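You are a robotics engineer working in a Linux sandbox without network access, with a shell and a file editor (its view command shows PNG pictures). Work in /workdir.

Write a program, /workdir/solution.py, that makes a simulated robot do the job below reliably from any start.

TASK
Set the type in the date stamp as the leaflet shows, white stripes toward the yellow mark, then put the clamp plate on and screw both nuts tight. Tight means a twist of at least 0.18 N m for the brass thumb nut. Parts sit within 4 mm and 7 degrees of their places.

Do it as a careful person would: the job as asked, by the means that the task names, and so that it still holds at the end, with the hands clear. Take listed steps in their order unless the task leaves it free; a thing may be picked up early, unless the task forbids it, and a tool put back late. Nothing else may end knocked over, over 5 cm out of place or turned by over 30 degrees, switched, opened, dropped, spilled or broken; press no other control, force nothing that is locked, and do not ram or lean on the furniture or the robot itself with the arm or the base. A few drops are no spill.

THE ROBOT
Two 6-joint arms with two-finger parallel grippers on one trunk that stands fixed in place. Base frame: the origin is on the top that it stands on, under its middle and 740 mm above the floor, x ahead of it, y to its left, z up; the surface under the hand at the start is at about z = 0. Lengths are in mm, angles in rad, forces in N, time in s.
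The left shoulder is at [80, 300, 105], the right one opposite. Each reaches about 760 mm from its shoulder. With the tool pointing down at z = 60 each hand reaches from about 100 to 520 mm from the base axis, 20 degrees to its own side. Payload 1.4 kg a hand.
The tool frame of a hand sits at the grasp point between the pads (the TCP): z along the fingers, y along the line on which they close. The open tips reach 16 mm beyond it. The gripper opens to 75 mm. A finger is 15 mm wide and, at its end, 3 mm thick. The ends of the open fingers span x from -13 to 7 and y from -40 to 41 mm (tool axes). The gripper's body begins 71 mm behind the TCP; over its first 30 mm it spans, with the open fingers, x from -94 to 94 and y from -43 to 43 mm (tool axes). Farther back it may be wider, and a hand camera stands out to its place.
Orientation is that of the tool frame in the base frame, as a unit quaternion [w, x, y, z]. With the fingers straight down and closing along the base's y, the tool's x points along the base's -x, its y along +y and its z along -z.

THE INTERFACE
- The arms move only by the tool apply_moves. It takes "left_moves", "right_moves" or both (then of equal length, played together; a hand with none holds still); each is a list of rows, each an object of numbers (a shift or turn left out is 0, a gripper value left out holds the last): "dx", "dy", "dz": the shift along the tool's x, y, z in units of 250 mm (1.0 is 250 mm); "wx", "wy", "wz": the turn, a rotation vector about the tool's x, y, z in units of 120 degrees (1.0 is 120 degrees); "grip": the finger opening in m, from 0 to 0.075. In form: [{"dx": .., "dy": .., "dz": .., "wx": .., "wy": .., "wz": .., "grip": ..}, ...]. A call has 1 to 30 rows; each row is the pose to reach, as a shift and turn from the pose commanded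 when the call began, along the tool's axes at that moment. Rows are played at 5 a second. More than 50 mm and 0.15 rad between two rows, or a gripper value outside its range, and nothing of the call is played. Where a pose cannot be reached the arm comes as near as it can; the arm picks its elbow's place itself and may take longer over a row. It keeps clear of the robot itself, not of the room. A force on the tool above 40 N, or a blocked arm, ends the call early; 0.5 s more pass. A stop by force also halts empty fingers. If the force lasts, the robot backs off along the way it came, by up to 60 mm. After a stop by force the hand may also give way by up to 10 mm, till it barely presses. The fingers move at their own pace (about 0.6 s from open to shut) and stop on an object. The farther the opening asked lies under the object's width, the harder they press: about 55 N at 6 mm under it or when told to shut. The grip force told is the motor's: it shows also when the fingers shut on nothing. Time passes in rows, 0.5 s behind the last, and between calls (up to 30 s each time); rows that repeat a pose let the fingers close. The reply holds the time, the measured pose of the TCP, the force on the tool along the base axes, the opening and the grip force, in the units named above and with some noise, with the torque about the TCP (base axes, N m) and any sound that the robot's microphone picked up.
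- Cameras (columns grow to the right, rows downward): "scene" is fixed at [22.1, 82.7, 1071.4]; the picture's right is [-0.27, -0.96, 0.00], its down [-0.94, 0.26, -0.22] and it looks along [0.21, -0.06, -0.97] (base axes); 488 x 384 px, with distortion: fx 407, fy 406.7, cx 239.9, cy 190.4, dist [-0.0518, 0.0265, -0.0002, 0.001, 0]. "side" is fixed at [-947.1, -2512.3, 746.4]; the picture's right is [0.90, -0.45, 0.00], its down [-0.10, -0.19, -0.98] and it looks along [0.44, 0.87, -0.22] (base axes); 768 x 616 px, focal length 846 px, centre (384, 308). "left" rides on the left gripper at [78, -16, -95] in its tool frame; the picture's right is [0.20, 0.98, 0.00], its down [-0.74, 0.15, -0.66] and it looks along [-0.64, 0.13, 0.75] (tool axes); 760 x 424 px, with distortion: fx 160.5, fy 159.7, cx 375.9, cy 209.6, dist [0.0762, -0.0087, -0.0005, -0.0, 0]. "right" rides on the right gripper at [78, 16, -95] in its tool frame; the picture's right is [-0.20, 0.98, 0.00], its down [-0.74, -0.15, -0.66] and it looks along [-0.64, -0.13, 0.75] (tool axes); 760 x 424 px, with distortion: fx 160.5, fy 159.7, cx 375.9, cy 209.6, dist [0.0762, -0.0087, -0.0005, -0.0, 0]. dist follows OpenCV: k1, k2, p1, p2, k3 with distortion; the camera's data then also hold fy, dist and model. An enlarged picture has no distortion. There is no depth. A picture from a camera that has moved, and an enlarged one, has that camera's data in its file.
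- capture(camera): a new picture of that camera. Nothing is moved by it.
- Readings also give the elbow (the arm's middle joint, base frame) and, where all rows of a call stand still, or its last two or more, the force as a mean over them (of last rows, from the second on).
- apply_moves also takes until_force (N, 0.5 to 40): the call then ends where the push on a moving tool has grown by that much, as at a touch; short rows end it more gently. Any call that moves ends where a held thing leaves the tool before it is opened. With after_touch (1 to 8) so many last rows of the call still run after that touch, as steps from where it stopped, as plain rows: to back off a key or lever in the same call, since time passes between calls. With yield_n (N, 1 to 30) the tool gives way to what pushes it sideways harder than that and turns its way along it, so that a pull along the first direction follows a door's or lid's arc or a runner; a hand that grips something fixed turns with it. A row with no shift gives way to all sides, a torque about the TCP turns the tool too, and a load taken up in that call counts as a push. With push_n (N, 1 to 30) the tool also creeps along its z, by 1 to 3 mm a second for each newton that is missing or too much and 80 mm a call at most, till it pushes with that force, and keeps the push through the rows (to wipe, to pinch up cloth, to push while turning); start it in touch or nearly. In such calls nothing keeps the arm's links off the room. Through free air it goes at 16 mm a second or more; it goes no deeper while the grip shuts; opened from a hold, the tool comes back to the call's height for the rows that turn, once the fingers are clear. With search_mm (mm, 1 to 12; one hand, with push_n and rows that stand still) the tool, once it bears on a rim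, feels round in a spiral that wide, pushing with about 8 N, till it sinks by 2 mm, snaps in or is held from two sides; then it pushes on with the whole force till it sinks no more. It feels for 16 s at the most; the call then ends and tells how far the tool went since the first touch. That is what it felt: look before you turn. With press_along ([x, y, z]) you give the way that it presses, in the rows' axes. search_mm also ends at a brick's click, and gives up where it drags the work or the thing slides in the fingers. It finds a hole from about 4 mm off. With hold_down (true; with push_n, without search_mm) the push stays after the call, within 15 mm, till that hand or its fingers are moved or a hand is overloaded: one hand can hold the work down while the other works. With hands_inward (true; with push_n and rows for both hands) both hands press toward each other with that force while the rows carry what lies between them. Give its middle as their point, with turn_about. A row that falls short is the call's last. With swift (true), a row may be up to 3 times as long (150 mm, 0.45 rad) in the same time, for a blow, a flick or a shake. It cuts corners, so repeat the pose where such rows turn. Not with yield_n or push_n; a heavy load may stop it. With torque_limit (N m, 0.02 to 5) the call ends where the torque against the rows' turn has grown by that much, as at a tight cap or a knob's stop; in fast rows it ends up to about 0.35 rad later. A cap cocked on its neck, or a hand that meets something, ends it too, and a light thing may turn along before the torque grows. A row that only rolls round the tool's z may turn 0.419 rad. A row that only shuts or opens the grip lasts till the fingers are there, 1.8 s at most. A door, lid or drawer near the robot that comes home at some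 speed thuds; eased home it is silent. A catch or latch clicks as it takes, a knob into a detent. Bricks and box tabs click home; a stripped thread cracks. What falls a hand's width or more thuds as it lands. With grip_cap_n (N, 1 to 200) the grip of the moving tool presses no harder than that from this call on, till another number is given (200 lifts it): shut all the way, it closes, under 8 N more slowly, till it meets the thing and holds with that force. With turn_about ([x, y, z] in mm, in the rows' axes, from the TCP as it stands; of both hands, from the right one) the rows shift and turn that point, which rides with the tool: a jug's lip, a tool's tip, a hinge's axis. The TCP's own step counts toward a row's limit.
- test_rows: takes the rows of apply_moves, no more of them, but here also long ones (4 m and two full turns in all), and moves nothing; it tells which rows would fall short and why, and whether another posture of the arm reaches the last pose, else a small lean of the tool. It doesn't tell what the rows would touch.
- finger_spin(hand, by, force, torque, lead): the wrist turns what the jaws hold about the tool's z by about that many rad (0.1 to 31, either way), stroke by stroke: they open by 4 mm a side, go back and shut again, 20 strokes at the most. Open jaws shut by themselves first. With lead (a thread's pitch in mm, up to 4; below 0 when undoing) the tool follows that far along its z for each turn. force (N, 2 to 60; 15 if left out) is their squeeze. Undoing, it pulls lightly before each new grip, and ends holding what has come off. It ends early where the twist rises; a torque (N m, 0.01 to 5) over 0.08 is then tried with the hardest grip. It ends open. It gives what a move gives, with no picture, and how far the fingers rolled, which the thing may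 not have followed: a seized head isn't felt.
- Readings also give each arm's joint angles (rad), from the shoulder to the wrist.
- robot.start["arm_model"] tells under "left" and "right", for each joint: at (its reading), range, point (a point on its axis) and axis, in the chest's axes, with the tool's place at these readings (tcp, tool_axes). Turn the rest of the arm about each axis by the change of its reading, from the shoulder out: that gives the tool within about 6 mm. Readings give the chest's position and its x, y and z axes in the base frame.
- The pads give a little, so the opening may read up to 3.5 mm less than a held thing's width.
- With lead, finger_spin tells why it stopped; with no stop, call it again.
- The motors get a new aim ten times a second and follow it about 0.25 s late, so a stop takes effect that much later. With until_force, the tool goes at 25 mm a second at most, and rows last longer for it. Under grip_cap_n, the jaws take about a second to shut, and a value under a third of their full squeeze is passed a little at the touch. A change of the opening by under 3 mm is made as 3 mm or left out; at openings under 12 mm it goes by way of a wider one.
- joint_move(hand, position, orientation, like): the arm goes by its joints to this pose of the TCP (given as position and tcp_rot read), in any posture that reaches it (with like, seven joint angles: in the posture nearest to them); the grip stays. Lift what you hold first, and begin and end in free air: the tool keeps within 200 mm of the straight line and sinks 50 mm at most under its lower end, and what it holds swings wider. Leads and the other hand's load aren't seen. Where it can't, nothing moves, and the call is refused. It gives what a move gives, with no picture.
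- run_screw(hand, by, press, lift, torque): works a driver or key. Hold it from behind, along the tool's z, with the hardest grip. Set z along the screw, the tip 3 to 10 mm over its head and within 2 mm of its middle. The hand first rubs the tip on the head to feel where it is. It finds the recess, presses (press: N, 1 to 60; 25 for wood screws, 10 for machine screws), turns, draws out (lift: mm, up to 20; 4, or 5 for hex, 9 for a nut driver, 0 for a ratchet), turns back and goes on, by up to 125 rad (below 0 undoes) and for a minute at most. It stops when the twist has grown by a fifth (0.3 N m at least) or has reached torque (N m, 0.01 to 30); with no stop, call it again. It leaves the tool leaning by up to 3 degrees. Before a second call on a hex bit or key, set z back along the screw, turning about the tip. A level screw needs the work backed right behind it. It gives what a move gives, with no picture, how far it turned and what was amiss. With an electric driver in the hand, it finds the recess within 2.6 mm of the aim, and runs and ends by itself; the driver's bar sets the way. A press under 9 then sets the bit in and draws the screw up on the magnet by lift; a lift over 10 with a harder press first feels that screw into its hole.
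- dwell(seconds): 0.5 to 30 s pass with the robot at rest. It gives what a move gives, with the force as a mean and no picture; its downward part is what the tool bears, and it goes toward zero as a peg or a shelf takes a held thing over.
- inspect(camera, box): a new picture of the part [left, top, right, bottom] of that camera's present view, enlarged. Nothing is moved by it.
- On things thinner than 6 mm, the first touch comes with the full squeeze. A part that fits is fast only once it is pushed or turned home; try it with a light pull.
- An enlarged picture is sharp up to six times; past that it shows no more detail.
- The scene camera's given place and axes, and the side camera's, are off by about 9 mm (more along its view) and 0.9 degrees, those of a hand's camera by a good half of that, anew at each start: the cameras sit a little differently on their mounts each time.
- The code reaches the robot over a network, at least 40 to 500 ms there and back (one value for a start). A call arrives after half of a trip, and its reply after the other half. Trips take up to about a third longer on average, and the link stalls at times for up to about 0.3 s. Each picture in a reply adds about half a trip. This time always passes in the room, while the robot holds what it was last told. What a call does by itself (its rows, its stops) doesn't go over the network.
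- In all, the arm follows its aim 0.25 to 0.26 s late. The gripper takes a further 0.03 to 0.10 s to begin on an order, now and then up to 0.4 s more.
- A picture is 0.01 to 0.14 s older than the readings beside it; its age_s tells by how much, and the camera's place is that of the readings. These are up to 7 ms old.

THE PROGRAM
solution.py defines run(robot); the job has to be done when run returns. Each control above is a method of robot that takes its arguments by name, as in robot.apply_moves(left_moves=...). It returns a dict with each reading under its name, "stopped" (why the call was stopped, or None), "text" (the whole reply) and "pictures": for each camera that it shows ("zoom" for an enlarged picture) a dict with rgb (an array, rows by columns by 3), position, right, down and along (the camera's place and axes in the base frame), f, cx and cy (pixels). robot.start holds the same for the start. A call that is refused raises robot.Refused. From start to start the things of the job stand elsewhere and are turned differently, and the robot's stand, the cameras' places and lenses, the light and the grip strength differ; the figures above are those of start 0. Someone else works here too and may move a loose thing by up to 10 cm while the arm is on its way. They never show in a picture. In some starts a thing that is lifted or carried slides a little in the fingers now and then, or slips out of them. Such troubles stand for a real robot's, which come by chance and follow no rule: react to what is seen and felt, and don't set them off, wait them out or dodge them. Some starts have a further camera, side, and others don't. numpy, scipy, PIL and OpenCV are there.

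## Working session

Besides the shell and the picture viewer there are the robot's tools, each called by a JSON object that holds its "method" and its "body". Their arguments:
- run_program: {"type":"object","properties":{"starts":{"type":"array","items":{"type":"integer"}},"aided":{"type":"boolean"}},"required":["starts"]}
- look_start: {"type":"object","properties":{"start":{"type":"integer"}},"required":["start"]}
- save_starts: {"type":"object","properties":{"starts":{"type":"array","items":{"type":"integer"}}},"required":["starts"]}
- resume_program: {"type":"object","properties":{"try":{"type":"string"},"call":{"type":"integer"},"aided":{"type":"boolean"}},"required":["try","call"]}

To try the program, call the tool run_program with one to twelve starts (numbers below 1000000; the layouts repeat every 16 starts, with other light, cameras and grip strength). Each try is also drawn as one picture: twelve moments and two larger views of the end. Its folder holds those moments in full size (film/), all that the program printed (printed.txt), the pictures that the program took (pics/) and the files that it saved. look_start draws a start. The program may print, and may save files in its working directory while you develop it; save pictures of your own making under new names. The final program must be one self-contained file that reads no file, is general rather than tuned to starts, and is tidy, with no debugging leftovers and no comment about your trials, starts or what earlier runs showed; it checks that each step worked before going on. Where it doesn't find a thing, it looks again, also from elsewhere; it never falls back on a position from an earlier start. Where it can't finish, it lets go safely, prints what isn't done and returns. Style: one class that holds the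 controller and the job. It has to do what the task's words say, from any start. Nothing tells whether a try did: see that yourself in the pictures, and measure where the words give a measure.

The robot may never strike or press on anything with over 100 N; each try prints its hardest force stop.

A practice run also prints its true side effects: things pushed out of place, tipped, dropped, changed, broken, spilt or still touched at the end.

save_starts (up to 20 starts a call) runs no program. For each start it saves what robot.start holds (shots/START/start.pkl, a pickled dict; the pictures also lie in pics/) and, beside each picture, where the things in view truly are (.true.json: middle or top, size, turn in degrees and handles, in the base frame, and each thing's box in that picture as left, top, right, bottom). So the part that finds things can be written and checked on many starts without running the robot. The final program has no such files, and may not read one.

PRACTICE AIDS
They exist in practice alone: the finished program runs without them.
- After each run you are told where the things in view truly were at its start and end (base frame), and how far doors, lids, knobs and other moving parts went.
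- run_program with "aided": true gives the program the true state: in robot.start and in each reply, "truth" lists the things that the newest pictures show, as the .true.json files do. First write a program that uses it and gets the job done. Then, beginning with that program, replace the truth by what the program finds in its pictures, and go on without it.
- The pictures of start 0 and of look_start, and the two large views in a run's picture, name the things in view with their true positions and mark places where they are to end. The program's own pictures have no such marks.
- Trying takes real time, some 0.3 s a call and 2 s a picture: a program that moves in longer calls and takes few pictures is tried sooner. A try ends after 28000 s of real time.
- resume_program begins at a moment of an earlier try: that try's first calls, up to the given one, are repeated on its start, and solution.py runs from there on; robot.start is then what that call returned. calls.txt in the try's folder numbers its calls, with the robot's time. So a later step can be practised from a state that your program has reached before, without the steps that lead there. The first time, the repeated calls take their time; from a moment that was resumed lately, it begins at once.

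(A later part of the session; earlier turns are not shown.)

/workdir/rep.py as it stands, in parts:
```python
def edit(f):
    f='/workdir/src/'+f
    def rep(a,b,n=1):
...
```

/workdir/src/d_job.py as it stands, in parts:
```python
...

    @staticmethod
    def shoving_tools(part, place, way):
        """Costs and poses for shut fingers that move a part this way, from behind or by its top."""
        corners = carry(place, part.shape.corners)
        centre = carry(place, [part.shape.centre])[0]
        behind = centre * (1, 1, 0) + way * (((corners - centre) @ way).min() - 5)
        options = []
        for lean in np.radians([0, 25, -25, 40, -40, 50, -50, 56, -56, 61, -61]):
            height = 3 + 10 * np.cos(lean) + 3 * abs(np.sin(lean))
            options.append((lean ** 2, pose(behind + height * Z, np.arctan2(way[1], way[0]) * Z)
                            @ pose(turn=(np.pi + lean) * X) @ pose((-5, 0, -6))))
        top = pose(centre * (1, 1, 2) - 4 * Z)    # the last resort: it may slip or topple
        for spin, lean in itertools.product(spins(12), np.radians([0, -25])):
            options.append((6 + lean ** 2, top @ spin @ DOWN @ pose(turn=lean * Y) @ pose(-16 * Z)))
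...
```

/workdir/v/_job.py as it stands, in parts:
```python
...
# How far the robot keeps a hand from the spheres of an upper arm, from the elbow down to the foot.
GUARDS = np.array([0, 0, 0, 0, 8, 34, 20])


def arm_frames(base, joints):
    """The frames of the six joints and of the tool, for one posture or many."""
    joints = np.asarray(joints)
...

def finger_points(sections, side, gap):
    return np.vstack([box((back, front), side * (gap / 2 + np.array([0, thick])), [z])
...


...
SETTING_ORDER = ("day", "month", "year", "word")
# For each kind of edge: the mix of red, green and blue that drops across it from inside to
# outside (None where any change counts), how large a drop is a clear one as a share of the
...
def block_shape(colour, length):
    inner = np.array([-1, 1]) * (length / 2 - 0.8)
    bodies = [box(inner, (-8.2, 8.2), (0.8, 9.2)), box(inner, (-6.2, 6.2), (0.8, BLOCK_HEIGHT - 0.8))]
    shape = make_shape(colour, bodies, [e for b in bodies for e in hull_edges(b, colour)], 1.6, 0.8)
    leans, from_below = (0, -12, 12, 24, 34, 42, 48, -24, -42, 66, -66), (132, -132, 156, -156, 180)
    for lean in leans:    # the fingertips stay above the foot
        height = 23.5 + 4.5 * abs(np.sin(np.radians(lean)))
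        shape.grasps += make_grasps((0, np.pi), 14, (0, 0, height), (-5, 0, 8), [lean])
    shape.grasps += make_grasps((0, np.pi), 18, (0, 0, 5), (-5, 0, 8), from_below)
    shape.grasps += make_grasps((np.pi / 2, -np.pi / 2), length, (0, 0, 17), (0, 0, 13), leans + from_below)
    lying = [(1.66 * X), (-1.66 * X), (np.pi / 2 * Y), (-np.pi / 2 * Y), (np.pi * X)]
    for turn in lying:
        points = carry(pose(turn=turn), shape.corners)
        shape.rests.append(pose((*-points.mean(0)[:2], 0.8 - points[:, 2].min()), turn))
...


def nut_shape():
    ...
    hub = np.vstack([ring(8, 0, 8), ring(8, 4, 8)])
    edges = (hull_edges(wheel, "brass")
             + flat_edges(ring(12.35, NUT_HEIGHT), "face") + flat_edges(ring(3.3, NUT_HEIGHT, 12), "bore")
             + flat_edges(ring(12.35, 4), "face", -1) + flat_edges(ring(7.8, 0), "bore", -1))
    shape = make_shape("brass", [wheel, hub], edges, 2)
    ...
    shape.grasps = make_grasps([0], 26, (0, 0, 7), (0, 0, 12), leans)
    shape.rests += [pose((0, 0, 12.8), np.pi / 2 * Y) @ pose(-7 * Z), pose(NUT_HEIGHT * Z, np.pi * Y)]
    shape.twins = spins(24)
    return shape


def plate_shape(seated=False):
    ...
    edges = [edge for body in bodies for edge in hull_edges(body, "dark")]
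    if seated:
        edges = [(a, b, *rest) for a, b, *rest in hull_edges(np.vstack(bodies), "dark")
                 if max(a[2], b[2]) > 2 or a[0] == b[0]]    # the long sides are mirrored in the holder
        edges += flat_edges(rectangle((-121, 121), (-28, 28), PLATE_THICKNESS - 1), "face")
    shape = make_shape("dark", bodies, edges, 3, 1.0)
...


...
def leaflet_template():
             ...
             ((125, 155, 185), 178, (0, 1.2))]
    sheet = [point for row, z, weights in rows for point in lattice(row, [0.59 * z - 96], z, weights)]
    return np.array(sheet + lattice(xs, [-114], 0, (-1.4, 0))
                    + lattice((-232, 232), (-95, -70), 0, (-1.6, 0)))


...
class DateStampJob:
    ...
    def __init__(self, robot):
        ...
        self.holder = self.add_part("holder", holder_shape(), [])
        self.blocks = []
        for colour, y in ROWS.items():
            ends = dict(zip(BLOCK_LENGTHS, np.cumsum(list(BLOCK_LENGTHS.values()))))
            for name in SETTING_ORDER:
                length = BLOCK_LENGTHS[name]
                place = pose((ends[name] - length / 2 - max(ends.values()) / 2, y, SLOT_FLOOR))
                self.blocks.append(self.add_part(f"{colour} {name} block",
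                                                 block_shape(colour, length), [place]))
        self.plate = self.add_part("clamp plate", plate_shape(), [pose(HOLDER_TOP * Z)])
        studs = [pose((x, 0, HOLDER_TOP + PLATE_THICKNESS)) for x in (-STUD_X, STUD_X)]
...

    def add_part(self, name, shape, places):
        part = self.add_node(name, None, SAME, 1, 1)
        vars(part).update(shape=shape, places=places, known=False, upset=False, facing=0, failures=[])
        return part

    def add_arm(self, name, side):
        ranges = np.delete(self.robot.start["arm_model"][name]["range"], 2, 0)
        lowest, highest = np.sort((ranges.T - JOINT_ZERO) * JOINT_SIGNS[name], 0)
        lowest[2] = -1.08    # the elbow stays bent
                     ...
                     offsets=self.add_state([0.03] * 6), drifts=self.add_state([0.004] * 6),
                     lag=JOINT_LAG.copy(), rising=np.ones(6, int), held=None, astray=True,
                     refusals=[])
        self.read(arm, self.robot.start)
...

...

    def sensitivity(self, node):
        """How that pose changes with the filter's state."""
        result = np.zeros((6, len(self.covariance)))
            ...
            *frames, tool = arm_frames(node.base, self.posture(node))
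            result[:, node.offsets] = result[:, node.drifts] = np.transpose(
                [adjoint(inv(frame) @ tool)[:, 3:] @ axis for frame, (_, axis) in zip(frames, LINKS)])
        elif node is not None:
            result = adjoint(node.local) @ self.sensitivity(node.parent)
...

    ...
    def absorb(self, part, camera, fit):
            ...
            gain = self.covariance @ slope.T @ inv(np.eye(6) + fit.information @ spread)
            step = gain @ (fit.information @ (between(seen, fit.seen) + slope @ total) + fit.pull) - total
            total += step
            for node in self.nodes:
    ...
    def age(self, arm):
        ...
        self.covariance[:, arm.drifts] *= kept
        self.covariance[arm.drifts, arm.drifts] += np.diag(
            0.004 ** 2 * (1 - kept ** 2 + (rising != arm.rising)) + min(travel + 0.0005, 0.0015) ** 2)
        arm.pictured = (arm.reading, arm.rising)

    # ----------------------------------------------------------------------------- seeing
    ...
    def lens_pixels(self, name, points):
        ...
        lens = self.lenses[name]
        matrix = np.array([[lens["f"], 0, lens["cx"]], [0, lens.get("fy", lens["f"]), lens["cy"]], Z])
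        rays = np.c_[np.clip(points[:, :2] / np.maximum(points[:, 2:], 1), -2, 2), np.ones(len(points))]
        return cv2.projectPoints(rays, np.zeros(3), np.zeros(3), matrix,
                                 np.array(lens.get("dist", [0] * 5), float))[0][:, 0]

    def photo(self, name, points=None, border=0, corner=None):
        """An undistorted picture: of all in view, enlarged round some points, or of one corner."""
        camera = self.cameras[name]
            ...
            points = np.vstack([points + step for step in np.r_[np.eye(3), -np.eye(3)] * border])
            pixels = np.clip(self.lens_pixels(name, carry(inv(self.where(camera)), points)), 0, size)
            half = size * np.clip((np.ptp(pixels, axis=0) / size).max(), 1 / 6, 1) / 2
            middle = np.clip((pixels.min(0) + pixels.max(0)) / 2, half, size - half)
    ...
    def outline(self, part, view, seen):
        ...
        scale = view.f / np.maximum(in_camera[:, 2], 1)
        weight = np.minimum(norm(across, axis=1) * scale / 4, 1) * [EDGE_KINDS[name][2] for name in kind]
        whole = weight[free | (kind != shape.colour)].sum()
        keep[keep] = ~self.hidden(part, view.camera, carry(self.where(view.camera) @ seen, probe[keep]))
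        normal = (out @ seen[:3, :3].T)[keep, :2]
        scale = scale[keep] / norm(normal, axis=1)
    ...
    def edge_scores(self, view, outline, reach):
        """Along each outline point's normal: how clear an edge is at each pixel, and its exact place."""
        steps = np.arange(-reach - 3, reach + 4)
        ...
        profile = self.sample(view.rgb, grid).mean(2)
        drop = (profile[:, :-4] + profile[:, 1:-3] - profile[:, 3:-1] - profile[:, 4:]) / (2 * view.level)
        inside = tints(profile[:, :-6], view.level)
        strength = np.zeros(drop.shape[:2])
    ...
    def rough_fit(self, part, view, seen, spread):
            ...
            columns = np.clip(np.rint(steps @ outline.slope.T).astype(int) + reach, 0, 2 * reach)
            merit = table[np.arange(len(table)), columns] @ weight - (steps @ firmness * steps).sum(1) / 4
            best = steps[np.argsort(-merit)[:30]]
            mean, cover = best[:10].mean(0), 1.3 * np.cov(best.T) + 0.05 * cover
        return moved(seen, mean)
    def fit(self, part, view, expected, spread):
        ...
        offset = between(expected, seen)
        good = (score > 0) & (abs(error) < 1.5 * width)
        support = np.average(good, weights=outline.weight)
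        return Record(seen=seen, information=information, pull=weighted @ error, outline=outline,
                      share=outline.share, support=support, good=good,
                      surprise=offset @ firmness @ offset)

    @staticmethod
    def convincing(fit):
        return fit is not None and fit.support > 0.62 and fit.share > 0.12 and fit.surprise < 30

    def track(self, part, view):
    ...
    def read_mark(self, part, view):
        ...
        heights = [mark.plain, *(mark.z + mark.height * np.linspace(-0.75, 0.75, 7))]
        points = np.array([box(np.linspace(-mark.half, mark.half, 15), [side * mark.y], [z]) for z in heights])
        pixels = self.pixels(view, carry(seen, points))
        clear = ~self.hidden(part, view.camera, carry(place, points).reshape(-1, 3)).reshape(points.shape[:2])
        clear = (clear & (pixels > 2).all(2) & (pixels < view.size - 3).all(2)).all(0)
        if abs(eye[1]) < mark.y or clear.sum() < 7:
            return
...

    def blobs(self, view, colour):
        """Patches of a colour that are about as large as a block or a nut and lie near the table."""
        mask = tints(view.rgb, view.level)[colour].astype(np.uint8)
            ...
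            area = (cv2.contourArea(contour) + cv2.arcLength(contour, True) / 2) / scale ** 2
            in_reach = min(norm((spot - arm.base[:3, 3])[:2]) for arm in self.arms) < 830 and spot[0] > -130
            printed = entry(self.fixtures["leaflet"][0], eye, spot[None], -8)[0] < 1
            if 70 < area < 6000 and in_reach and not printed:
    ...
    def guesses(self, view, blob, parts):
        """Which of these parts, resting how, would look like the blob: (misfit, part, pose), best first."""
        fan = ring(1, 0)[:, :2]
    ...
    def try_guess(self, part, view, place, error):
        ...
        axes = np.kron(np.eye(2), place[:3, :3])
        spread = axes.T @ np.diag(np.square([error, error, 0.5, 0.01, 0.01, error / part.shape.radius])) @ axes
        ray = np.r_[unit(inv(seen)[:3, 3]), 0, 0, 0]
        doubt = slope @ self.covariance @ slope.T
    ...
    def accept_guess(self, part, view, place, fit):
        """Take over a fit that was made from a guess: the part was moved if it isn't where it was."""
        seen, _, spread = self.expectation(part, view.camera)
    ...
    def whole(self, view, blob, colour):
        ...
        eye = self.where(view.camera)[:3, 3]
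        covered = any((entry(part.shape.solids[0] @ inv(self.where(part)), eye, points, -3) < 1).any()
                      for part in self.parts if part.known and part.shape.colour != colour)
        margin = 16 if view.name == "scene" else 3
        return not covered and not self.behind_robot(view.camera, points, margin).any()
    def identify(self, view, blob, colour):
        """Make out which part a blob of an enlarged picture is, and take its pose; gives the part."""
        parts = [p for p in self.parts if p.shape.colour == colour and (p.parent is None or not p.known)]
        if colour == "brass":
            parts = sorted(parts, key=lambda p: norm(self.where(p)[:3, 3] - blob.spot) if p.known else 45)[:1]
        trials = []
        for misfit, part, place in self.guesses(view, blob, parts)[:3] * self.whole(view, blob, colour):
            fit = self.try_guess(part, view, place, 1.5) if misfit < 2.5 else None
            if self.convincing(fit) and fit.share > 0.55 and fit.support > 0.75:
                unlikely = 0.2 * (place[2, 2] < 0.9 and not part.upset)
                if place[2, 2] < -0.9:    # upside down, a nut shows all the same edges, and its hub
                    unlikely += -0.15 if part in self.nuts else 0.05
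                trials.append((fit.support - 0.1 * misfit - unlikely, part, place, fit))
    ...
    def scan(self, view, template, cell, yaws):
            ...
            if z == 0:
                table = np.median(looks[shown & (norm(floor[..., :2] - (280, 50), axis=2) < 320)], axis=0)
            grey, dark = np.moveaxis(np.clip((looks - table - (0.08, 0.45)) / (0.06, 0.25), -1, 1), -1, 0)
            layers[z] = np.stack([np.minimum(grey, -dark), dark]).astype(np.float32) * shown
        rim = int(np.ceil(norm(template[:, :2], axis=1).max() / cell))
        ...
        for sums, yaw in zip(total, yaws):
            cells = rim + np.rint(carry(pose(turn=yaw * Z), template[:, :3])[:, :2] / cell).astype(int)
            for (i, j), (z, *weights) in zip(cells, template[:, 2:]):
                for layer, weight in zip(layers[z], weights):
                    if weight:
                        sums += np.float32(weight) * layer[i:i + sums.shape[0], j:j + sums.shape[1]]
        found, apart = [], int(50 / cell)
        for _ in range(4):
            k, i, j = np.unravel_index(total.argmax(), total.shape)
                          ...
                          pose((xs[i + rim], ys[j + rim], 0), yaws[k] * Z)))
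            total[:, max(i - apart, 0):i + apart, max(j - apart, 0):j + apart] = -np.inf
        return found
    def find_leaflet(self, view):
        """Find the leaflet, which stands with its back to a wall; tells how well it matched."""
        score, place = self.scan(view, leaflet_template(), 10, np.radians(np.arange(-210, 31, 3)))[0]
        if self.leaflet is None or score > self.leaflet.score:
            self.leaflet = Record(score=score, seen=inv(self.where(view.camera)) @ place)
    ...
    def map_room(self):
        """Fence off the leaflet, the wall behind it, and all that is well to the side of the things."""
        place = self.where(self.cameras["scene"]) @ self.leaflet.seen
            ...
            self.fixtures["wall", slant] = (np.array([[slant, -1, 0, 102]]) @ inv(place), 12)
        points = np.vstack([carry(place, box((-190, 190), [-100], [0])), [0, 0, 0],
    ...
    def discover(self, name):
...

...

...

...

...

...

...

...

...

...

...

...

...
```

```bash
cd /workdir && cat > /tmp/e2.py <<'EOF'
import sys; sys.path.insert(0,'/workdir')
from rep import *
# ---------------------------------------------------------------- a_math
A('''GUARDS = np.array([0, 0, 0, 0, 8, 34, 20])
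''','''GUARDS = np.array([0, 0, 0, 0, 8, 34, 20])
# Stretches of the list of spheres that cover an arm from its fingertips to its foot.
GRIPPER_PART, WRIST_PART, UPPER_PART = slice(-16), slice(-16, -13), slice(-7, None)
MOVING_PART, FIXED_PART = slice(-2), slice(-2, None)
''')
A('''def finger_points(sections, side, gap):''','''def stretch(spheres, which):
    """Some of a group of spheres (centres, radii)."""
    return spheres[0][..., which, :], spheres[1][which]


def finger_points(sections, side, gap):''')
A('''    bodies = [box(inner, (-8.2, 8.2), (0.8, 9.2)), box(inner, (-6.2, 6.2), (0.8, BLOCK_HEIGHT - 0.8))]
    shape = make_shape(colour, bodies, [e for b in bodies for e in hull_edges(b, colour)], 1.6, 0.8)
''','''    bodies = [box(inner, (-8.2, 8.2), (0.8, 9.2)),
              box(inner, (-6.2, 6.2), (0.8, BLOCK_HEIGHT - 0.8))]
    edges = [edge for body in bodies for edge in hull_edges(body, colour)]
    shape = make_shape(colour, bodies, edges, 1.6, 0.8)
''')
A('''    shape.grasps += make_grasps((np.pi / 2, -np.pi / 2), length, (0, 0, 17), (0, 0, 13), leans + from_below)
    lying = [(1.66 * X), (-1.66 * X), (np.pi / 2 * Y), (-np.pi / 2 * Y), (np.pi * X)]
    for turn in lying:
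''','''    shape.grasps += make_grasps((np.pi / 2, -np.pi / 2), length, (0, 0, 17), (0, 0, 13),
                                leans + from_below)
    for turn in (1.66 * X, -1.66 * X, np.pi / 2 * Y, -np.pi / 2 * Y, np.pi * X):    # tumbled
''')
A('''    edges = (hull_edges(wheel, "brass")
             + flat_edges(ring(12.35, NUT_HEIGHT), "face") + flat_edges(ring(3.3, NUT_HEIGHT, 12), "bore")
''','''    edges = (hull_edges(wheel, "brass") + flat_edges(ring(12.35, NUT_HEIGHT), "face")
             + flat_edges(ring(3.3, NUT_HEIGHT, 12), "bore")
''')
A('''    shape.rests += [pose((0, 0, 12.8), np.pi / 2 * Y) @ pose(-7 * Z), pose(NUT_HEIGHT * Z, np.pi * Y)]
''','''    shape.rests += [pose(12.8 * Z, np.pi / 2 * Y) @ pose(-7 * Z), pose(NUT_HEIGHT * Z, np.pi * Y)]
''')
A('''    if seated:
        edges = [(a, b, *rest) for a, b, *rest in hull_edges(np.vstack(bodies), "dark")
                 if max(a[2], b[2]) > 2 or a[0] == b[0]]    # the long sides are mirrored in the holder
''','''    if seated:    # its long lower edges are lost in their mirror image on the holder
        edges = [(a, b, *rest) for a, b, *rest in hull_edges(np.vstack(bodies), "dark")
                 if max(a[2], b[2]) > 2 or a[0] == b[0]]
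''')
A('''    sheet = [point for row, z, weights in rows for point in lattice(row, [0.59 * z - 96], z, weights)]
''','''    sheet = [point for row, z, weights in rows
             for point in lattice(row, [0.59 * z - 96], z, weights)]
''')

# ---------------------------------------------------------------- b_see
B('''        self.blocks = []
        for colour, y in ROWS.items():
            ends = dict(zip(BLOCK_LENGTHS, np.cumsum(list(BLOCK_LENGTHS.values()))))
            for name in SETTING_ORDER:
                length = BLOCK_LENGTHS[name]
                place = pose((ends[name] - length / 2 - max(ends.values()) / 2, y, SLOT_FLOOR))
                self.blocks.append(self.add_part(f"{colour} {name} block",
                                                 block_shape(colour, length), [place]))
''','''        lengths = np.array(list(BLOCK_LENGTHS.values()))
        middles = dict(zip(BLOCK_LENGTHS, lengths.cumsum() - (lengths + lengths.sum()) / 2))
        self.blocks = [
            self.add_part(f"{colour} {name} block", block_shape(colour, BLOCK_LENGTHS[name]),
                          [pose((middles[name], y, SLOT_FLOOR))])
            for colour, y in ROWS.items() for name in SETTING_ORDER]
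''')
B('''    def add_part(self, name, shape, places):
        part = self.add_node(name, None, SAME, 1, 1)
        vars(part).update(shape=shape, places=places, known=False, upset=False, facing=0, failures=[])
''','''    def add_part(self, name, shape, places):
        """A part with its places on the holder; `facing` counts the looks that showed its mark."""
        part = self.add_node(name, None, SAME, 1, 1)
        vars(part).update(shape=shape, places=places, known=False, upset=False, facing=0,
                          failures=[])
''')
B('''    def add_arm(self, name, side):
''','''    def add_arm(self, name, side):
        """An arm with the errors of its joint readings, and its camera."""
''')
B('''                     lag=JOINT_LAG.copy(), rising=np.ones(6, int), held=None, astray=True,
                     refusals=[])''','''                     lag=JOINT_LAG.copy(), rising=np.ones(6, int), astray=True, refusals=[],
                     held=None, width=0, doubts=0)''')
B('''            result[:, node.offsets] = result[:, node.drifts] = np.transpose(
                [adjoint(inv(frame) @ tool)[:, 3:] @ axis for frame, (_, axis) in zip(frames, LINKS)])
''','''            columns = [adjoint(inv(frame) @ tool)[:, 3:] @ axis
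                       for frame, (_, axis) in zip(frames, LINKS)]
            result[:, node.offsets] = result[:, node.drifts] = np.transpose(columns)
''')
B('''            step = gain @ (fit.information @ (between(seen, fit.seen) + slope @ total) + fit.pull) - total
''','''            innovation = between(seen, fit.seen) + slope @ total
            step = gain @ (fit.information @ innovation + fit.pull) - total
''')
B('''        self.covariance[arm.drifts, arm.drifts] += np.diag(
            0.004 ** 2 * (1 - kept ** 2 + (rising != arm.rising)) + min(travel + 0.0005, 0.0015) ** 2)
''','''        self.covariance[arm.drifts, arm.drifts] += np.diag(
            0.004 ** 2 * (1 - kept ** 2 + (rising != arm.rising))
            + min(travel + 0.0005, 0.0015) ** 2)
''')
B('''        matrix = np.array([[lens["f"], 0, lens["cx"]], [0, lens.get("fy", lens["f"]), lens["cy"]], Z])
        rays = np.c_[np.clip(points[:, :2] / np.maximum(points[:, 2:], 1), -2, 2), np.ones(len(points))]
        return cv2.projectPoints(rays, np.zeros(3), np.zeros(3), matrix,
                                 np.array(lens.get("dist", [0] * 5), float))[0][:, 0]
''','''        matrix = np.array([[lens["f"], 0, lens["cx"]],
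                           [0, lens.get("fy", lens["f"]), lens["cy"]], Z])
        distortion = np.array(lens.get("dist", [0] * 5), float)
        slopes = np.clip(points[:, :2] / np.maximum(points[:, 2:], 1), -2, 2)
        rays = np.c_[slopes, np.ones(len(points))]
        return cv2.projectPoints(rays, np.zeros(3), np.zeros(3), matrix, distortion)[0][:, 0]
''')
B('''            pixels = np.clip(self.lens_pixels(name, carry(inv(self.where(camera)), points)), 0, size)
''','''            pixels = self.lens_pixels(name, carry(inv(self.where(camera)), points)).clip(0, size)
''')
B('''        weight = np.minimum(norm(across, axis=1) * scale / 4, 1) * [EDGE_KINDS[name][2] for name in kind]
        whole = weight[free | (kind != shape.colour)].sum()
        keep[keep] = ~self.hidden(part, view.camera, carry(self.where(view.camera) @ seen, probe[keep]))
''','''        weight = np.minimum(norm(across, axis=1) * scale / 4, 1) * [EDGE_KINDS[k][2] for k in kind]
        whole = weight[free | (kind != shape.colour)].sum()
        probe = carry(self.where(view.camera) @ seen, probe[keep])
        keep[keep] = ~self.hidden(part, view.camera, probe)
''')
B('''        """Along each outline point's normal: how clear an edge is at each pixel, and its exact place."""''',
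  '''        """Along each outline point's normal: how clear an edge is at each pixel, and just where."""''')
B('''        drop = (profile[:, :-4] + profile[:, 1:-3] - profile[:, 3:-1] - profile[:, 4:]) / (2 * view.level)
''','''        drop = profile[:, :-4] + profile[:, 1:-3] - profile[:, 3:-1] - profile[:, 4:]
        drop /= 2 * view.level
''')
B('''            merit = table[np.arange(len(table)), columns] @ weight - (steps @ firmness * steps).sum(1) / 4
''','''            merit = table[np.arange(len(table)), columns] @ weight
            merit -= (steps @ firmness * steps).sum(1) / 4
''')
B('''                      share=outline.share, support=support, good=good,
                      surprise=offset @ firmness @ offset)''','''                      share=outline.share, support=support, surprise=offset @ firmness @ offset)''')
B('''        good = (score > 0) & (abs(error) < 1.5 * width)
        support = np.average(good, weights=outline.weight)
''','''        support = np.average((score > 0) & (abs(error) < 1.5 * width), weights=outline.weight)
''')
B('''    def convincing(fit):
''','''    def convincing(fit):
        """Whether enough of the outline shows, lies on edges, and is near where it was expected."""
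''')
B('''        points = np.array([box(np.linspace(-mark.half, mark.half, 15), [side * mark.y], [z]) for z in heights])
        pixels = self.pixels(view, carry(seen, points))
        clear = ~self.hidden(part, view.camera, carry(place, points).reshape(-1, 3)).reshape(points.shape[:2])
        clear = (clear & (pixels > 2).all(2) & (pixels < view.size - 3).all(2)).all(0)
''','''        xs = np.linspace(-mark.half, mark.half, 15)
        points = np.array([box(xs, [side * mark.y], [z]) for z in heights])
        pixels = self.pixels(view, carry(seen, points))
        hidden = self.hidden(part, view.camera, carry(place, points).reshape(-1, 3))
        inside = ((pixels > 2) & (pixels < view.size - 3)).all(2)
        clear = (inside & ~hidden.reshape(inside.shape)).all(0)
''')
B('''        """Patches of a colour that are about as large as a block or a nut and lie near the table."""''',
  '''        """Patches of a colour that are about as large as a block or a nut, and within reach."""''')
B('''            in_reach = min(norm((spot - arm.base[:3, 3])[:2]) for arm in self.arms) < 830 and spot[0] > -130
''','''            in_reach = self.remoteness(spot) < 830 and spot[0] > -130
''')
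B('''    def blobs(self, view, colour):''','''    def remoteness(self, point):
        """How far a point is from the foot of the nearer arm."""
        return min(norm((point - arm.base[:3, 3])[:2]) for arm in self.arms)

    def blobs(self, view, colour):''')
B('''        """Which of these parts, resting how, would look like the blob: (misfit, part, pose), best first."""''',
  '''        """Which parts, resting how, would look like the blob: (misfit, part, pose), best first."""''')
B('''        spread = axes.T @ np.diag(np.square([error, error, 0.5, 0.01, 0.01, error / part.shape.radius])) @ axes
''','''        deviations = [error, error, 0.5, 0.01, 0.01, error / part.shape.radius]
        spread = axes.T @ np.diag(np.square(deviations)) @ axes
''')
B('''        """Take over a fit that was made from a guess: the part was moved if it isn't where it was."""''',
  '''        """Take over a fit that was made from a guess; a part that has moved begins afresh."""''')
B('''        covered = any((entry(part.shape.solids[0] @ inv(self.where(part)), eye, points, -3) < 1).any()
                      for part in self.parts if part.known and part.shape.colour != colour)
''','''        covers = [part.shape.solids[0] @ inv(self.where(part))
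                  for part in self.parts if part.known and part.shape.colour != colour]
        covered = any((entry(planes, eye, points, -3) < 1).any() for planes in covers)
''')
B('''        """Make out which part a blob of an enlarged picture is, and take its pose; gives the part."""
        parts = [p for p in self.parts if p.shape.colour == colour and (p.parent is None or not p.known)]
        if colour == "brass":
            parts = sorted(parts, key=lambda p: norm(self.where(p)[:3, 3] - blob.spot) if p.known else 45)[:1]
        trials = []
        for misfit, part, place in self.guesses(view, blob, parts)[:3] * self.whole(view, blob, colour):
''','''        """Make out which part a blob is, and take its pose; gives the part or None."""
        if not self.whole(view, blob, colour):
            return None
        parts = [part for part in self.parts
                 if part.shape.colour == colour and (part.parent is None or not part.known)]
        if colour == "brass":    # the nuts are alike: it is one that was near, else a missing one
            parts.sort(key=lambda nut: norm(self.where(nut)[:3, 3] - blob.spot) if nut.known else 45)
            del parts[1:]
        trials = []
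        for misfit, part, place in self.guesses(view, blob, parts)[:3]:
''')
B('''                if place[2, 2] < -0.9:    # upside down, a nut shows all the same edges, and its hub
''','''                if place[2, 2] < -0.9:    # upside down, a nut shows the same edges and its hub
''')
B('''                table = np.median(looks[shown & (norm(floor[..., :2] - (280, 50), axis=2) < 320)], axis=0)
            grey, dark = np.moveaxis(np.clip((looks - table - (0.08, 0.45)) / (0.06, 0.25), -1, 1), -1, 0)
''','''                ahead = norm(floor[..., :2] - (280, 50), axis=2) < 320
                table = np.median(looks[shown & ahead], axis=0)
            looks = np.clip((looks - table - (0.08, 0.45)) / (0.06, 0.25), -1, 1)
            grey, dark = np.moveaxis(looks, -1, 0)
''')
B('''            cells = rim + np.rint(carry(pose(turn=yaw * Z), template[:, :3])[:, :2] / cell).astype(int)
            for (i, j), (z, *weights) in zip(cells, template[:, 2:]):
                for layer, weight in zip(layers[z], weights):
                    if weight:
                        sums += np.float32(weight) * layer[i:i + sums.shape[0], j:j + sums.shape[1]]
        found, apart = [], int(50 / cell)
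''','''            cells = np.rint(carry(pose(turn=yaw * Z), template[:, :3])[:, :2] / cell).astype(int)
            for (i, j), (z, *weights) in zip(rim + cells, template[:, 2:]):
                for layer, weight in zip(layers[z], weights):
                    if weight:
                        sums += np.float32(weight) * layer[i:i + sums.shape[0], j:j + sums.shape[1]]
        found, near = [], int(50 / cell)
''')
B('total[:, max(i - apart, 0):i + apart, max(j - apart, 0):j + apart] = -np.inf','total[:, max(i - near, 0):i + near, max(j - near, 0):j + near] = -np.inf')
B('''        score, place = self.scan(view, leaflet_template(), 10, np.radians(np.arange(-210, 31, 3)))[0]
''','''        yaws = np.radians(np.arange(-210, 31, 3))
        score, place = self.scan(view, leaflet_template(), 10, yaws)[0]
''')
B('''        """Fence off the leaflet, the wall behind it, and all that is well to the side of the things."""''',
  '''        """Fence off the leaflet, the wall behind it, and all that is well aside of the things."""''')
B('''        points = np.vstack([carry(place, box((-190, 190), [-100], [0])), [0, 0, 0],
                            *(arm.base[:3, 3] for arm in self.arms),
                            *(carry(self.where(part), part.shape.corners) for part in self.loose())])
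''','''        things = [carry(self.where(part), part.shape.corners) for part in self.loose()]
        points = np.vstack([carry(place, box((-190, 190), [-100], [0])), [0, 0, 0],
                            *(arm.base[:3, 3] for arm in self.arms), *things])
''')
B('''                for score, place in self.scan(view, template, 5, np.radians(np.arange(0, 180, 4))):''',
  '''                for score, place in self.scan(view, template, 5, np.radians(range(0, 180, 4))):''')
B('''        """The blobs of a picture where no part of their colour (nor the yellow mark) is known to be."""
        for colour in ("red", "blue", "brass"):
            for blob in self.blobs(view, colour):
                eye = self.where(view.camera)[:3, 3]
                if all(entry(part.shape.bounds @ inv(self.where(part)), eye, blob.spot[None], 2)[0] == np.inf
                       for part in self.parts if part.known
                       and (part.shape.colour == colour or (part is self.holder and colour == "brass"))):
                    yield blob, colour

    def notice(self, view):
        for blob, colour in self.strangers(view):
            self.identify(view, blob, colour)
''','''        """The blobs where no part of their colour, nor the yellow mark, is known to be."""
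        for colour in SMALL_PART_COLOURS:
            alike = [part for part in self.parts if part.shape.colour == colour]
            alike += [self.holder] * (colour == "brass")
            for blob in self.blobs(view, colour):
                eye = self.where(view.camera)[:3, 3]
                bounds = [part.shape.bounds @ inv(self.where(part)) for part in alike if part.known]
                if all(entry(planes, eye, blob.spot[None], 2)[0] == np.inf for planes in bounds):
                    yield blob, colour

    def notice(self, view):
        """Make out the strangers in a picture."""
        for blob, colour in self.strangers(view):
            self.identify(view, blob, colour)
''')
A('''# For each kind of edge:''','''SMALL_PART_COLOURS = ("red", "blue", "brass")
# For each kind of edge:''')
B.span('''        pairs = [(part, blob) for colour in ("red", "blue", "brass")''','''    def look(self, name, part):''','''        pairs = [(part, blob) for colour in SMALL_PART_COLOURS for blob in self.blobs(view, colour)
                 for part in self.loose() if part.shape.colour == colour and blob.scale > 0.35
                 and norm((blob.spot - self.where(part)[:3, 3])[:2]) < 75
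                 and self.whole(view, blob, colour)]
        if not pairs:
            return
        centres = np.array([self.middle(part) for part, _ in pairs])
        shifts = np.array([self.ground(view, blob.middle, centre[2]) - centre
                           for (_, blob), centre in zip(pairs, centres)])
        slack = 8 + 0.08 * norm(centres[:, None] - centres, axis=2)
        agree = norm(shifts[:, None] - shifts, axis=2) < slack
        for k in np.flatnonzero(agree[np.argmax(agree.sum(1) - norm(shifts, axis=1) / 40)]):
            part, blob = pairs[k]
            seen, _, spread = self.expectation(part, view.camera)
            centre = carry(seen, [part.shape.centre])[0]
            ray = unit(np.r_[(blob.middle - view.centre) / view.f, 1])
            step = np.r_[seen[:3, :3].T @ (ray * (ray @ centre) - centre), 0, 0, 0]
            across = np.pad(np.eye(3) - np.outer(ray @ seen[:3, :3], ray @ seen[:3, :3]), (0, 3))
            if step @ inv(spread + 16 * np.eye(6)) @ step < 14:
                fit = Record(seen=moved(seen, step), information=across / 16, pull=0)
                self.absorb(part, view.camera, fit)

    def close_up(self, name, part, border=10):
        """A picture enlarged round a part, with a border for the doubt about its place."""
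        doubt = np.trace(self.expectation(part, self.cameras[name])[2][:3, :3]) ** 0.5
        return self.photo(name, carry(self.where(part), part.shape.corners), border + 2 * doubt)

''')
B('if part.parent is None and colour in ("red", "blue", "brass"):','if part.parent is None and colour in SMALL_PART_COLOURS:')
B('''    def sensitivity(self, node):
        """How that pose changes''','''    def middle(self, part):
        return carry(self.where(part), [part.shape.centre])[0]

    def sensitivity(self, node):
        """How a node's pose changes''')
B('''        """Refine the holder's pose, as it may have slid; once the plate is on, that is what shows of it."""''',
  '''        """Refine the holder's pose, as it may have slid; once the plate is on, that shows it."""''')
B('''        points = carry(self.where(block), box(np.linspace(-half, half, 9), (-5, 0, 5), (16, 22, 28)))
        pixels = self.pixels(view, carry(inv(self.where(view.camera)), points))
        clear = ~self.hidden(block, view.camera, points) & ((pixels > 0) & (pixels < view.size)).all(1)
        if clear.sum() < 10:
            return None
        return tints(self.sample(view.rgb, pixels[clear]), view.level)[block.shape.colour].mean() > 0.2
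''','''        points = box(np.linspace(-half, half, 9), (-5, 0, 5), (16, 22, 28))
        points = carry(self.where(block), points)
        pixels = self.pixels(view, carry(inv(self.where(view.camera)), points))
        inside = ((pixels > 0) & (pixels < view.size)).all(1)
        clear = inside & ~self.hidden(block, view.camera, points)
        if clear.sum() < 10:
            return None
        coloured = tints(self.sample(view.rgb, pixels[clear]), view.level)[block.shape.colour]
        return bool(coloured.mean() > 0.2)
''')
B.span('''        tips = Record(name="fingertips"''',None,'''        tips = Record(name="fingertips", parent=arm, local=SAME, state=None,
                      shape=fingertip_shape(arm.gap))
        return self.track(tips, self.close_up(arm.name, tips, 0))
''')
# ---------------------------------------------------------------- c_move
C('''    def room(self, centres, radii, spare=()):''','''    @staticmethod
    def spheres(arm, joints, gap):
        """Centres and radii of spheres that cover an arm, for one posture or many."""
        frames = arm_frames(arm.base, joints)
        wrist = [(WRIST, 0, 0, 36), (66, 0, 64, 41), (0, 0, 0, 40)]
        forearm = [(x, 0, 60, 36) for x in (50, 95, 140, 185)] + [(8, 0, 32, 55)]
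        upper_arm = [(0, 0, 255, 50)] + [(0, 0, z, 36) for z in (200, 150, 100, 50, 0)]
        groups = [np.array(group) for group in
                  (hand_spheres(arm.side, gap), wrist, forearm, upper_arm, [(0, 0, -62, 40)])]
        centres = [carry(frames[k], group[:, :3]) for k, group in zip((6, 3, 2, 1, 0), groups)]
        return np.concatenate(centres, -2), np.vstack(groups)[:, 3]

    def room(self, centres, radii, spare=()):''')
C.span('''        centres, radii = self.spheres(arm, postures - arm.offset, gap)''','''    @staticmethod
    def leeway''','''        spheres = self.spheres(arm, postures - arm.offset, gap)
        hand = stretch(spheres, np.flatnonzero(spheres[1][GRIPPER_PART] > 10))
        upper, upper_radii = stretch(spheres, UPPER_PART)
        room = np.minimum(apart(*hand, upper, upper_radii + GUARDS),
                          apart(*stretch(spheres, WRIST_PART), upper, upper_radii + 20))
        frames = arm_frames(arm.base, postures - arm.offset)
        room = np.minimum(room, (inv(frames[0]) @ frames[4])[..., 0, 3] - 60)    # the wrist's lead
        other, moving = self.partner(arm), stretch(spheres, MOVING_PART)
        others, radii = self.spheres(other, other.reading, other.gap)
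        guards = np.maximum(np.pad(GUARDS, (len(radii) - len(GUARDS), 0)), 22)
        others = stretch((others, radii + guards), FIXED_PART if alone else radii > 10)
        room = np.min([room, apart(*moving, *others), outside(self.body, *moving)], 0)
        for posture, excess in arm.refusals:
            room = room - excess * np.exp(-np.square(postures - posture).sum(-1) / 0.3)
        return room

    def clearance(self, arm, postures, gap, spare=(), loaded=True, alone=False):
        """The room round an arm and its load; `alone` supposes the other arm to make way."""
        room = self.own_clearance(arm, postures, gap, alone)
        spheres = self.spheres(arm, postures, gap)
        centres, radii = stretch(spheres, MOVING_PART)
        if loaded and arm.held is not None:
            tools = arm_frames(arm.base, postures)[-1]
            points = carry(tools @ arm.held.local, arm.held.shape.point[::6])
            small = np.ones(points.shape[-2])
            other = self.partner(arm)
            others = self.spheres(other, self.posture(other), other.gap)
            others = stretch(others, FIXED_PART) if alone else others
            room = np.min([room, apart(points, 4 * small, *stretch(spheres, UPPER_PART)),
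                           apart(points, 12 * small, *others)], 0)
            centres, radii = np.concatenate([centres, points], -2), np.r_[radii, small]
        floor = 0 if all(part.known for part in self.parts) else 35    # over what isn't found yet
        room = np.minimum(room, (centres[..., 2] - radii).min(-1) - floor)
        return np.minimum(room, self.room(centres, radii, spare))

''')
C('''        return np.nan_to_num(np.minimum(readings - arm.lowest, arm.highest - readings).min(-1), nan=-1)
''','''        margins = np.minimum(readings - arm.lowest, arm.highest - readings)
        return np.nan_to_num(margins.min(-1), nan=-1)
''')
C('''            shares = np.interp(np.linspace(0, way[-1], int(way[-1]) + 2)[1:], way, np.linspace(0, 1, 17))
''','''            marks = np.linspace(0, way[-1], int(way[-1]) + 2)[1:]
            shares = np.interp(marks, way, np.linspace(0, 1, 17))
''')
C('''        """A path from its second posture on, with a halt at each bend so that the arm doesn't cut it."""
        path = [path[0], *(b for a, b in zip(path, path[1:]) if norm(b - a) > 1e-6)]
        bends = [b for a, b, c in zip(path, path[1:], path[2:]) if unit(b - a) @ unit(c - b) < 0.999]
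''','''        """A path from its second posture on, with a halt at each bend, lest the arm cut it."""
        path = [path[0], *(b for a, b in zip(path, path[1:]) if norm(b - a) > 1e-6)]
        bends = [b for a, b, c in zip(path, path[1:], path[2:])
                 if unit(b - a) @ unit(c - b) < 0.999]
''')
C('''            rows = [dict(zip(("dx", "dy", "dz", "wx", "wy", "wz"), step)) for step in steps.tolist()]
''','''            rows = [dict(zip(("dx", "dy", "dz", "wx", "wy", "wz"), row)) for row in steps.tolist()]
''')
C('''            self.call("joint_move", hand=arm.name, position=tool[:3, 3].tolist(), like=list(arm.angles),
                      orientation=np.roll(Rotation.from_matrix(tool[:3, :3]).as_quat(), 1).tolist())
''','''            orientation = np.roll(Rotation.from_matrix(tool[:3, :3]).as_quat(), 1)
            self.call("joint_move", hand=arm.name, position=tool[:3, 3].tolist(),
                      orientation=orientation.tolist(), like=list(arm.angles))
''')
C('''        centres, radii = self.spheres(other, self.posture(other), other.gap)
        if apart(*self.spheres(arm, np.array(postures), 75), centres[:-2], radii[:-2]).min() < 50:
''','''        others = stretch(self.spheres(other, self.posture(other), other.gap), MOVING_PART)
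        if apart(*self.spheres(arm, np.array(postures), 75), *others).min() < 50:
''')
C('''            self.park(self.partner(arm), away_from=self.subdivide(arm, [self.posture(arm), goal], 80, 1))
''','''            straight = self.subdivide(arm, [self.posture(arm), goal], 80, 1)
            self.park(self.partner(arm), away_from=straight)
''')
C('''        centres, radii = self.spheres(arm, postures, 75)
        for posture in away_from:
            distance = apart(centres[:, :-2], radii[:-2], *self.spheres(other, posture, 75))
''','''        moving = stretch(self.spheres(arm, postures, 75), MOVING_PART)
        for posture in away_from:
            distance = apart(*moving, *self.spheres(other, posture, 75))
''')
C('''                room = self.clearance(arm, postures[:, fit], width + 8, spare, False, True).min(0) + 100 * slack
                costs[fit] = np.where(room > 0, 0.6 * np.exp(-room / 5) + 0.2 * (width > widths[0]), np.inf)
        if seating and part in self.nuts:
            strokes = np.all([np.roll(costs, k, 1) < np.inf for k in range(4)], 0).sum(1, keepdims=True)
''','''                room = self.clearance(arm, postures[:, fit], width + 8, spare, loaded=False,
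                                      alone=True).min(0) + 100 * slack
                costs[fit] = np.where(room > 0, 0.6 * np.exp(-room / 5), np.inf)
        costs += 0.2 * (widths > widths[0])
        if seating and part in self.nuts:    # there has to be room for the first turn
            turnable = np.all([np.roll(costs, k, 1) < np.inf for k in range(4)], 0)
            strokes = turnable.sum(1, keepdims=True)
''')
C('''            merit -= 0.08 * np.maximum(abs(norm((spots - arm.base[:3, 3])[:, :2], axis=1) - 320) - 80, 0)
''','''            distance = norm((spots - arm.base[:3, 3])[:, :2], axis=1)
            merit -= 0.08 * np.maximum(abs(distance - 320) - 80, 0)
''')
C('''        return np.array(places)[inside & (self.room(points, np.zeros(points.shape[1]), [part]) > 10)]
''','''        room = self.room(points, np.zeros(points.shape[1]), [part])
        return np.array(places)[inside & (room > 10)]
''')
C.span('''    def twisted(self, part, angle):''',None,'''    def relay_costs(self, arm, part, goals, places, grasps):
        """The costs and twins of grasp_costs, for goals on the holder and places on the table."""
        return map(np.vstack, zip(self.grasp_costs(arm, part, goals, grasps, seating=True),
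                                  self.grasp_costs(arm, part, places, grasps)))

    def plan(self, part):
        """The next move toward a part's seat: an arm and a grasp or, if it is held, where it goes.

        It tries the direct way first, then by setting the part down upright, then in any way.
        """
        seats = self.free_seats(part)
        goals = self.where(self.holder) @ np.array(seats)
        grasps = part.shape.grasps
        # A block that stands free turns with the closing pads, so it may be taken a little askew.
        standing = part in self.blocks and part.parent is None
        twists = np.array([0, -0.2, 0.2, -0.4, 0.4] if standing else [0])
        middle = self.middle(part)
        starts = np.array([pose(middle, twist * Z) @ pose(-middle) @ self.where(part)
                           for twist in twists])
        for rests in ([], part.shape.rests[:1], part.shape.rests):
            places = self.relay_places(part, rests) if rests else goals[:0]
            costs = np.hstack([next(self.relay_costs(arm, part, goals, places, grasps))
                               for arm in self.arms])
            value = np.r_[np.zeros(len(goals)), np.full(len(places), np.inf)]
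            for _ in range(4):
                onward = (costs + value[:, None]).min(0) + 1
                value[len(goals):] = (costs + onward).min(1)[len(goals):]
            if part.parent in self.arms:
                hold = Record(tool=inv(part.local), width=part.parent.gap)
                own, twins = self.relay_costs(part.parent, part, goals, places, [hold])
                total = own[:, 0] + value + 1
            else:
                own, twins = np.concatenate([self.grasp_costs(arm, part, starts, grasps)
                                             for arm in self.arms], -1)
                total = (own + onward + 4 * abs(twists)[:, None]).ravel()
            best = total.argmin()
            if total[best] < (np.inf if rests else 2.4):
                twin = part.shape.twins[int(twins.flat[best])]
                if part.parent in self.arms:
                    return Record(seated=best < len(goals), place=[*seats, *places][best] @ twin)
                twist, side, choice = np.unravel_index(best, (len(twists), 2, len(grasps)))
                tool = inv(self.where(part)) @ starts[twist] @ twin @ grasps[choice].tool
                return Record(arm=self.arms[side], width=grasps[choice].width, tool=tool)
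        return None

    def viewpoint(self, arms, parts, weights):
        """An arm and a posture from which its camera sees many of the parts, and their marks."""
        places = np.array([self.where(part) for part in parts])
        targets = np.array([self.middle(part) for part in parts])
        best = Record(merit=-np.inf)
        for arm in arms:
            postures = self.random.uniform((-1.7, -0.7, -0.9, 0, -0.5, -1.9),
                                           (1.7, 1.1, 1.0, 1.5, 0.5, 1.9), (9000, 6))
            tools = arm_frames(arm.base, postures)[-1]
            keep = (abs(tools[:, 2, 3] - 150) < 55) & (tools[:, 2, 2] < -0.75)
            keep &= self.leeway(arm, postures) > 0.06
            postures, cameras = postures[keep], tools[keep] @ self.cameras[arm.name].local
            seen = carry(inv(cameras), targets)
            distance = norm(seen, axis=2)
            across, down = np.moveaxis(seen[..., :2] / np.maximum(seen[..., 2:], 1), -1, 0)
            visible = (abs(across) < 1.2) & (down > -0.85) & (down < -0.25) & (distance < 420)
            eyes = np.moveaxis(carry(inv(places), cameras[:, :3, 3]), 0, 1)
            worth = np.where([part.shape.mark is not None for part in parts],
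                             np.clip(abs(eyes[..., 1]) / distance ** 2 * 800 - 0.8, 0.1, 1), 0.5)
            merit = (visible * worth) @ weights - 0.15 * norm(postures - self.posture(arm), axis=1)
            merit[self.clearance(arm, postures, 75, alone=True) < 25] = -np.inf
            k = merit.argmax()
            if merit[k] > best.merit:
                shown = [parts[i] for i in np.argsort(-worth[k] * weights) if visible[k, i]]
                best = Record(merit=merit[k], arm=arm, posture=postures[k], parts=shown)
        if best.merit == -np.inf:
            raise RuntimeError("there is no place to look from")
        return best
''')
EOF
python3 /tmp/e2.py; for f in src/[a-c]*.py; do awk -v f=$f 'length($0)>100 {print f, NR, $0}' $f; done
```

```text
src/b_see.py 509             parts.sort(key=lambda nut: norm(self.where(nut)[:3, 3] - blob.spot) if nut.known else 45)
```

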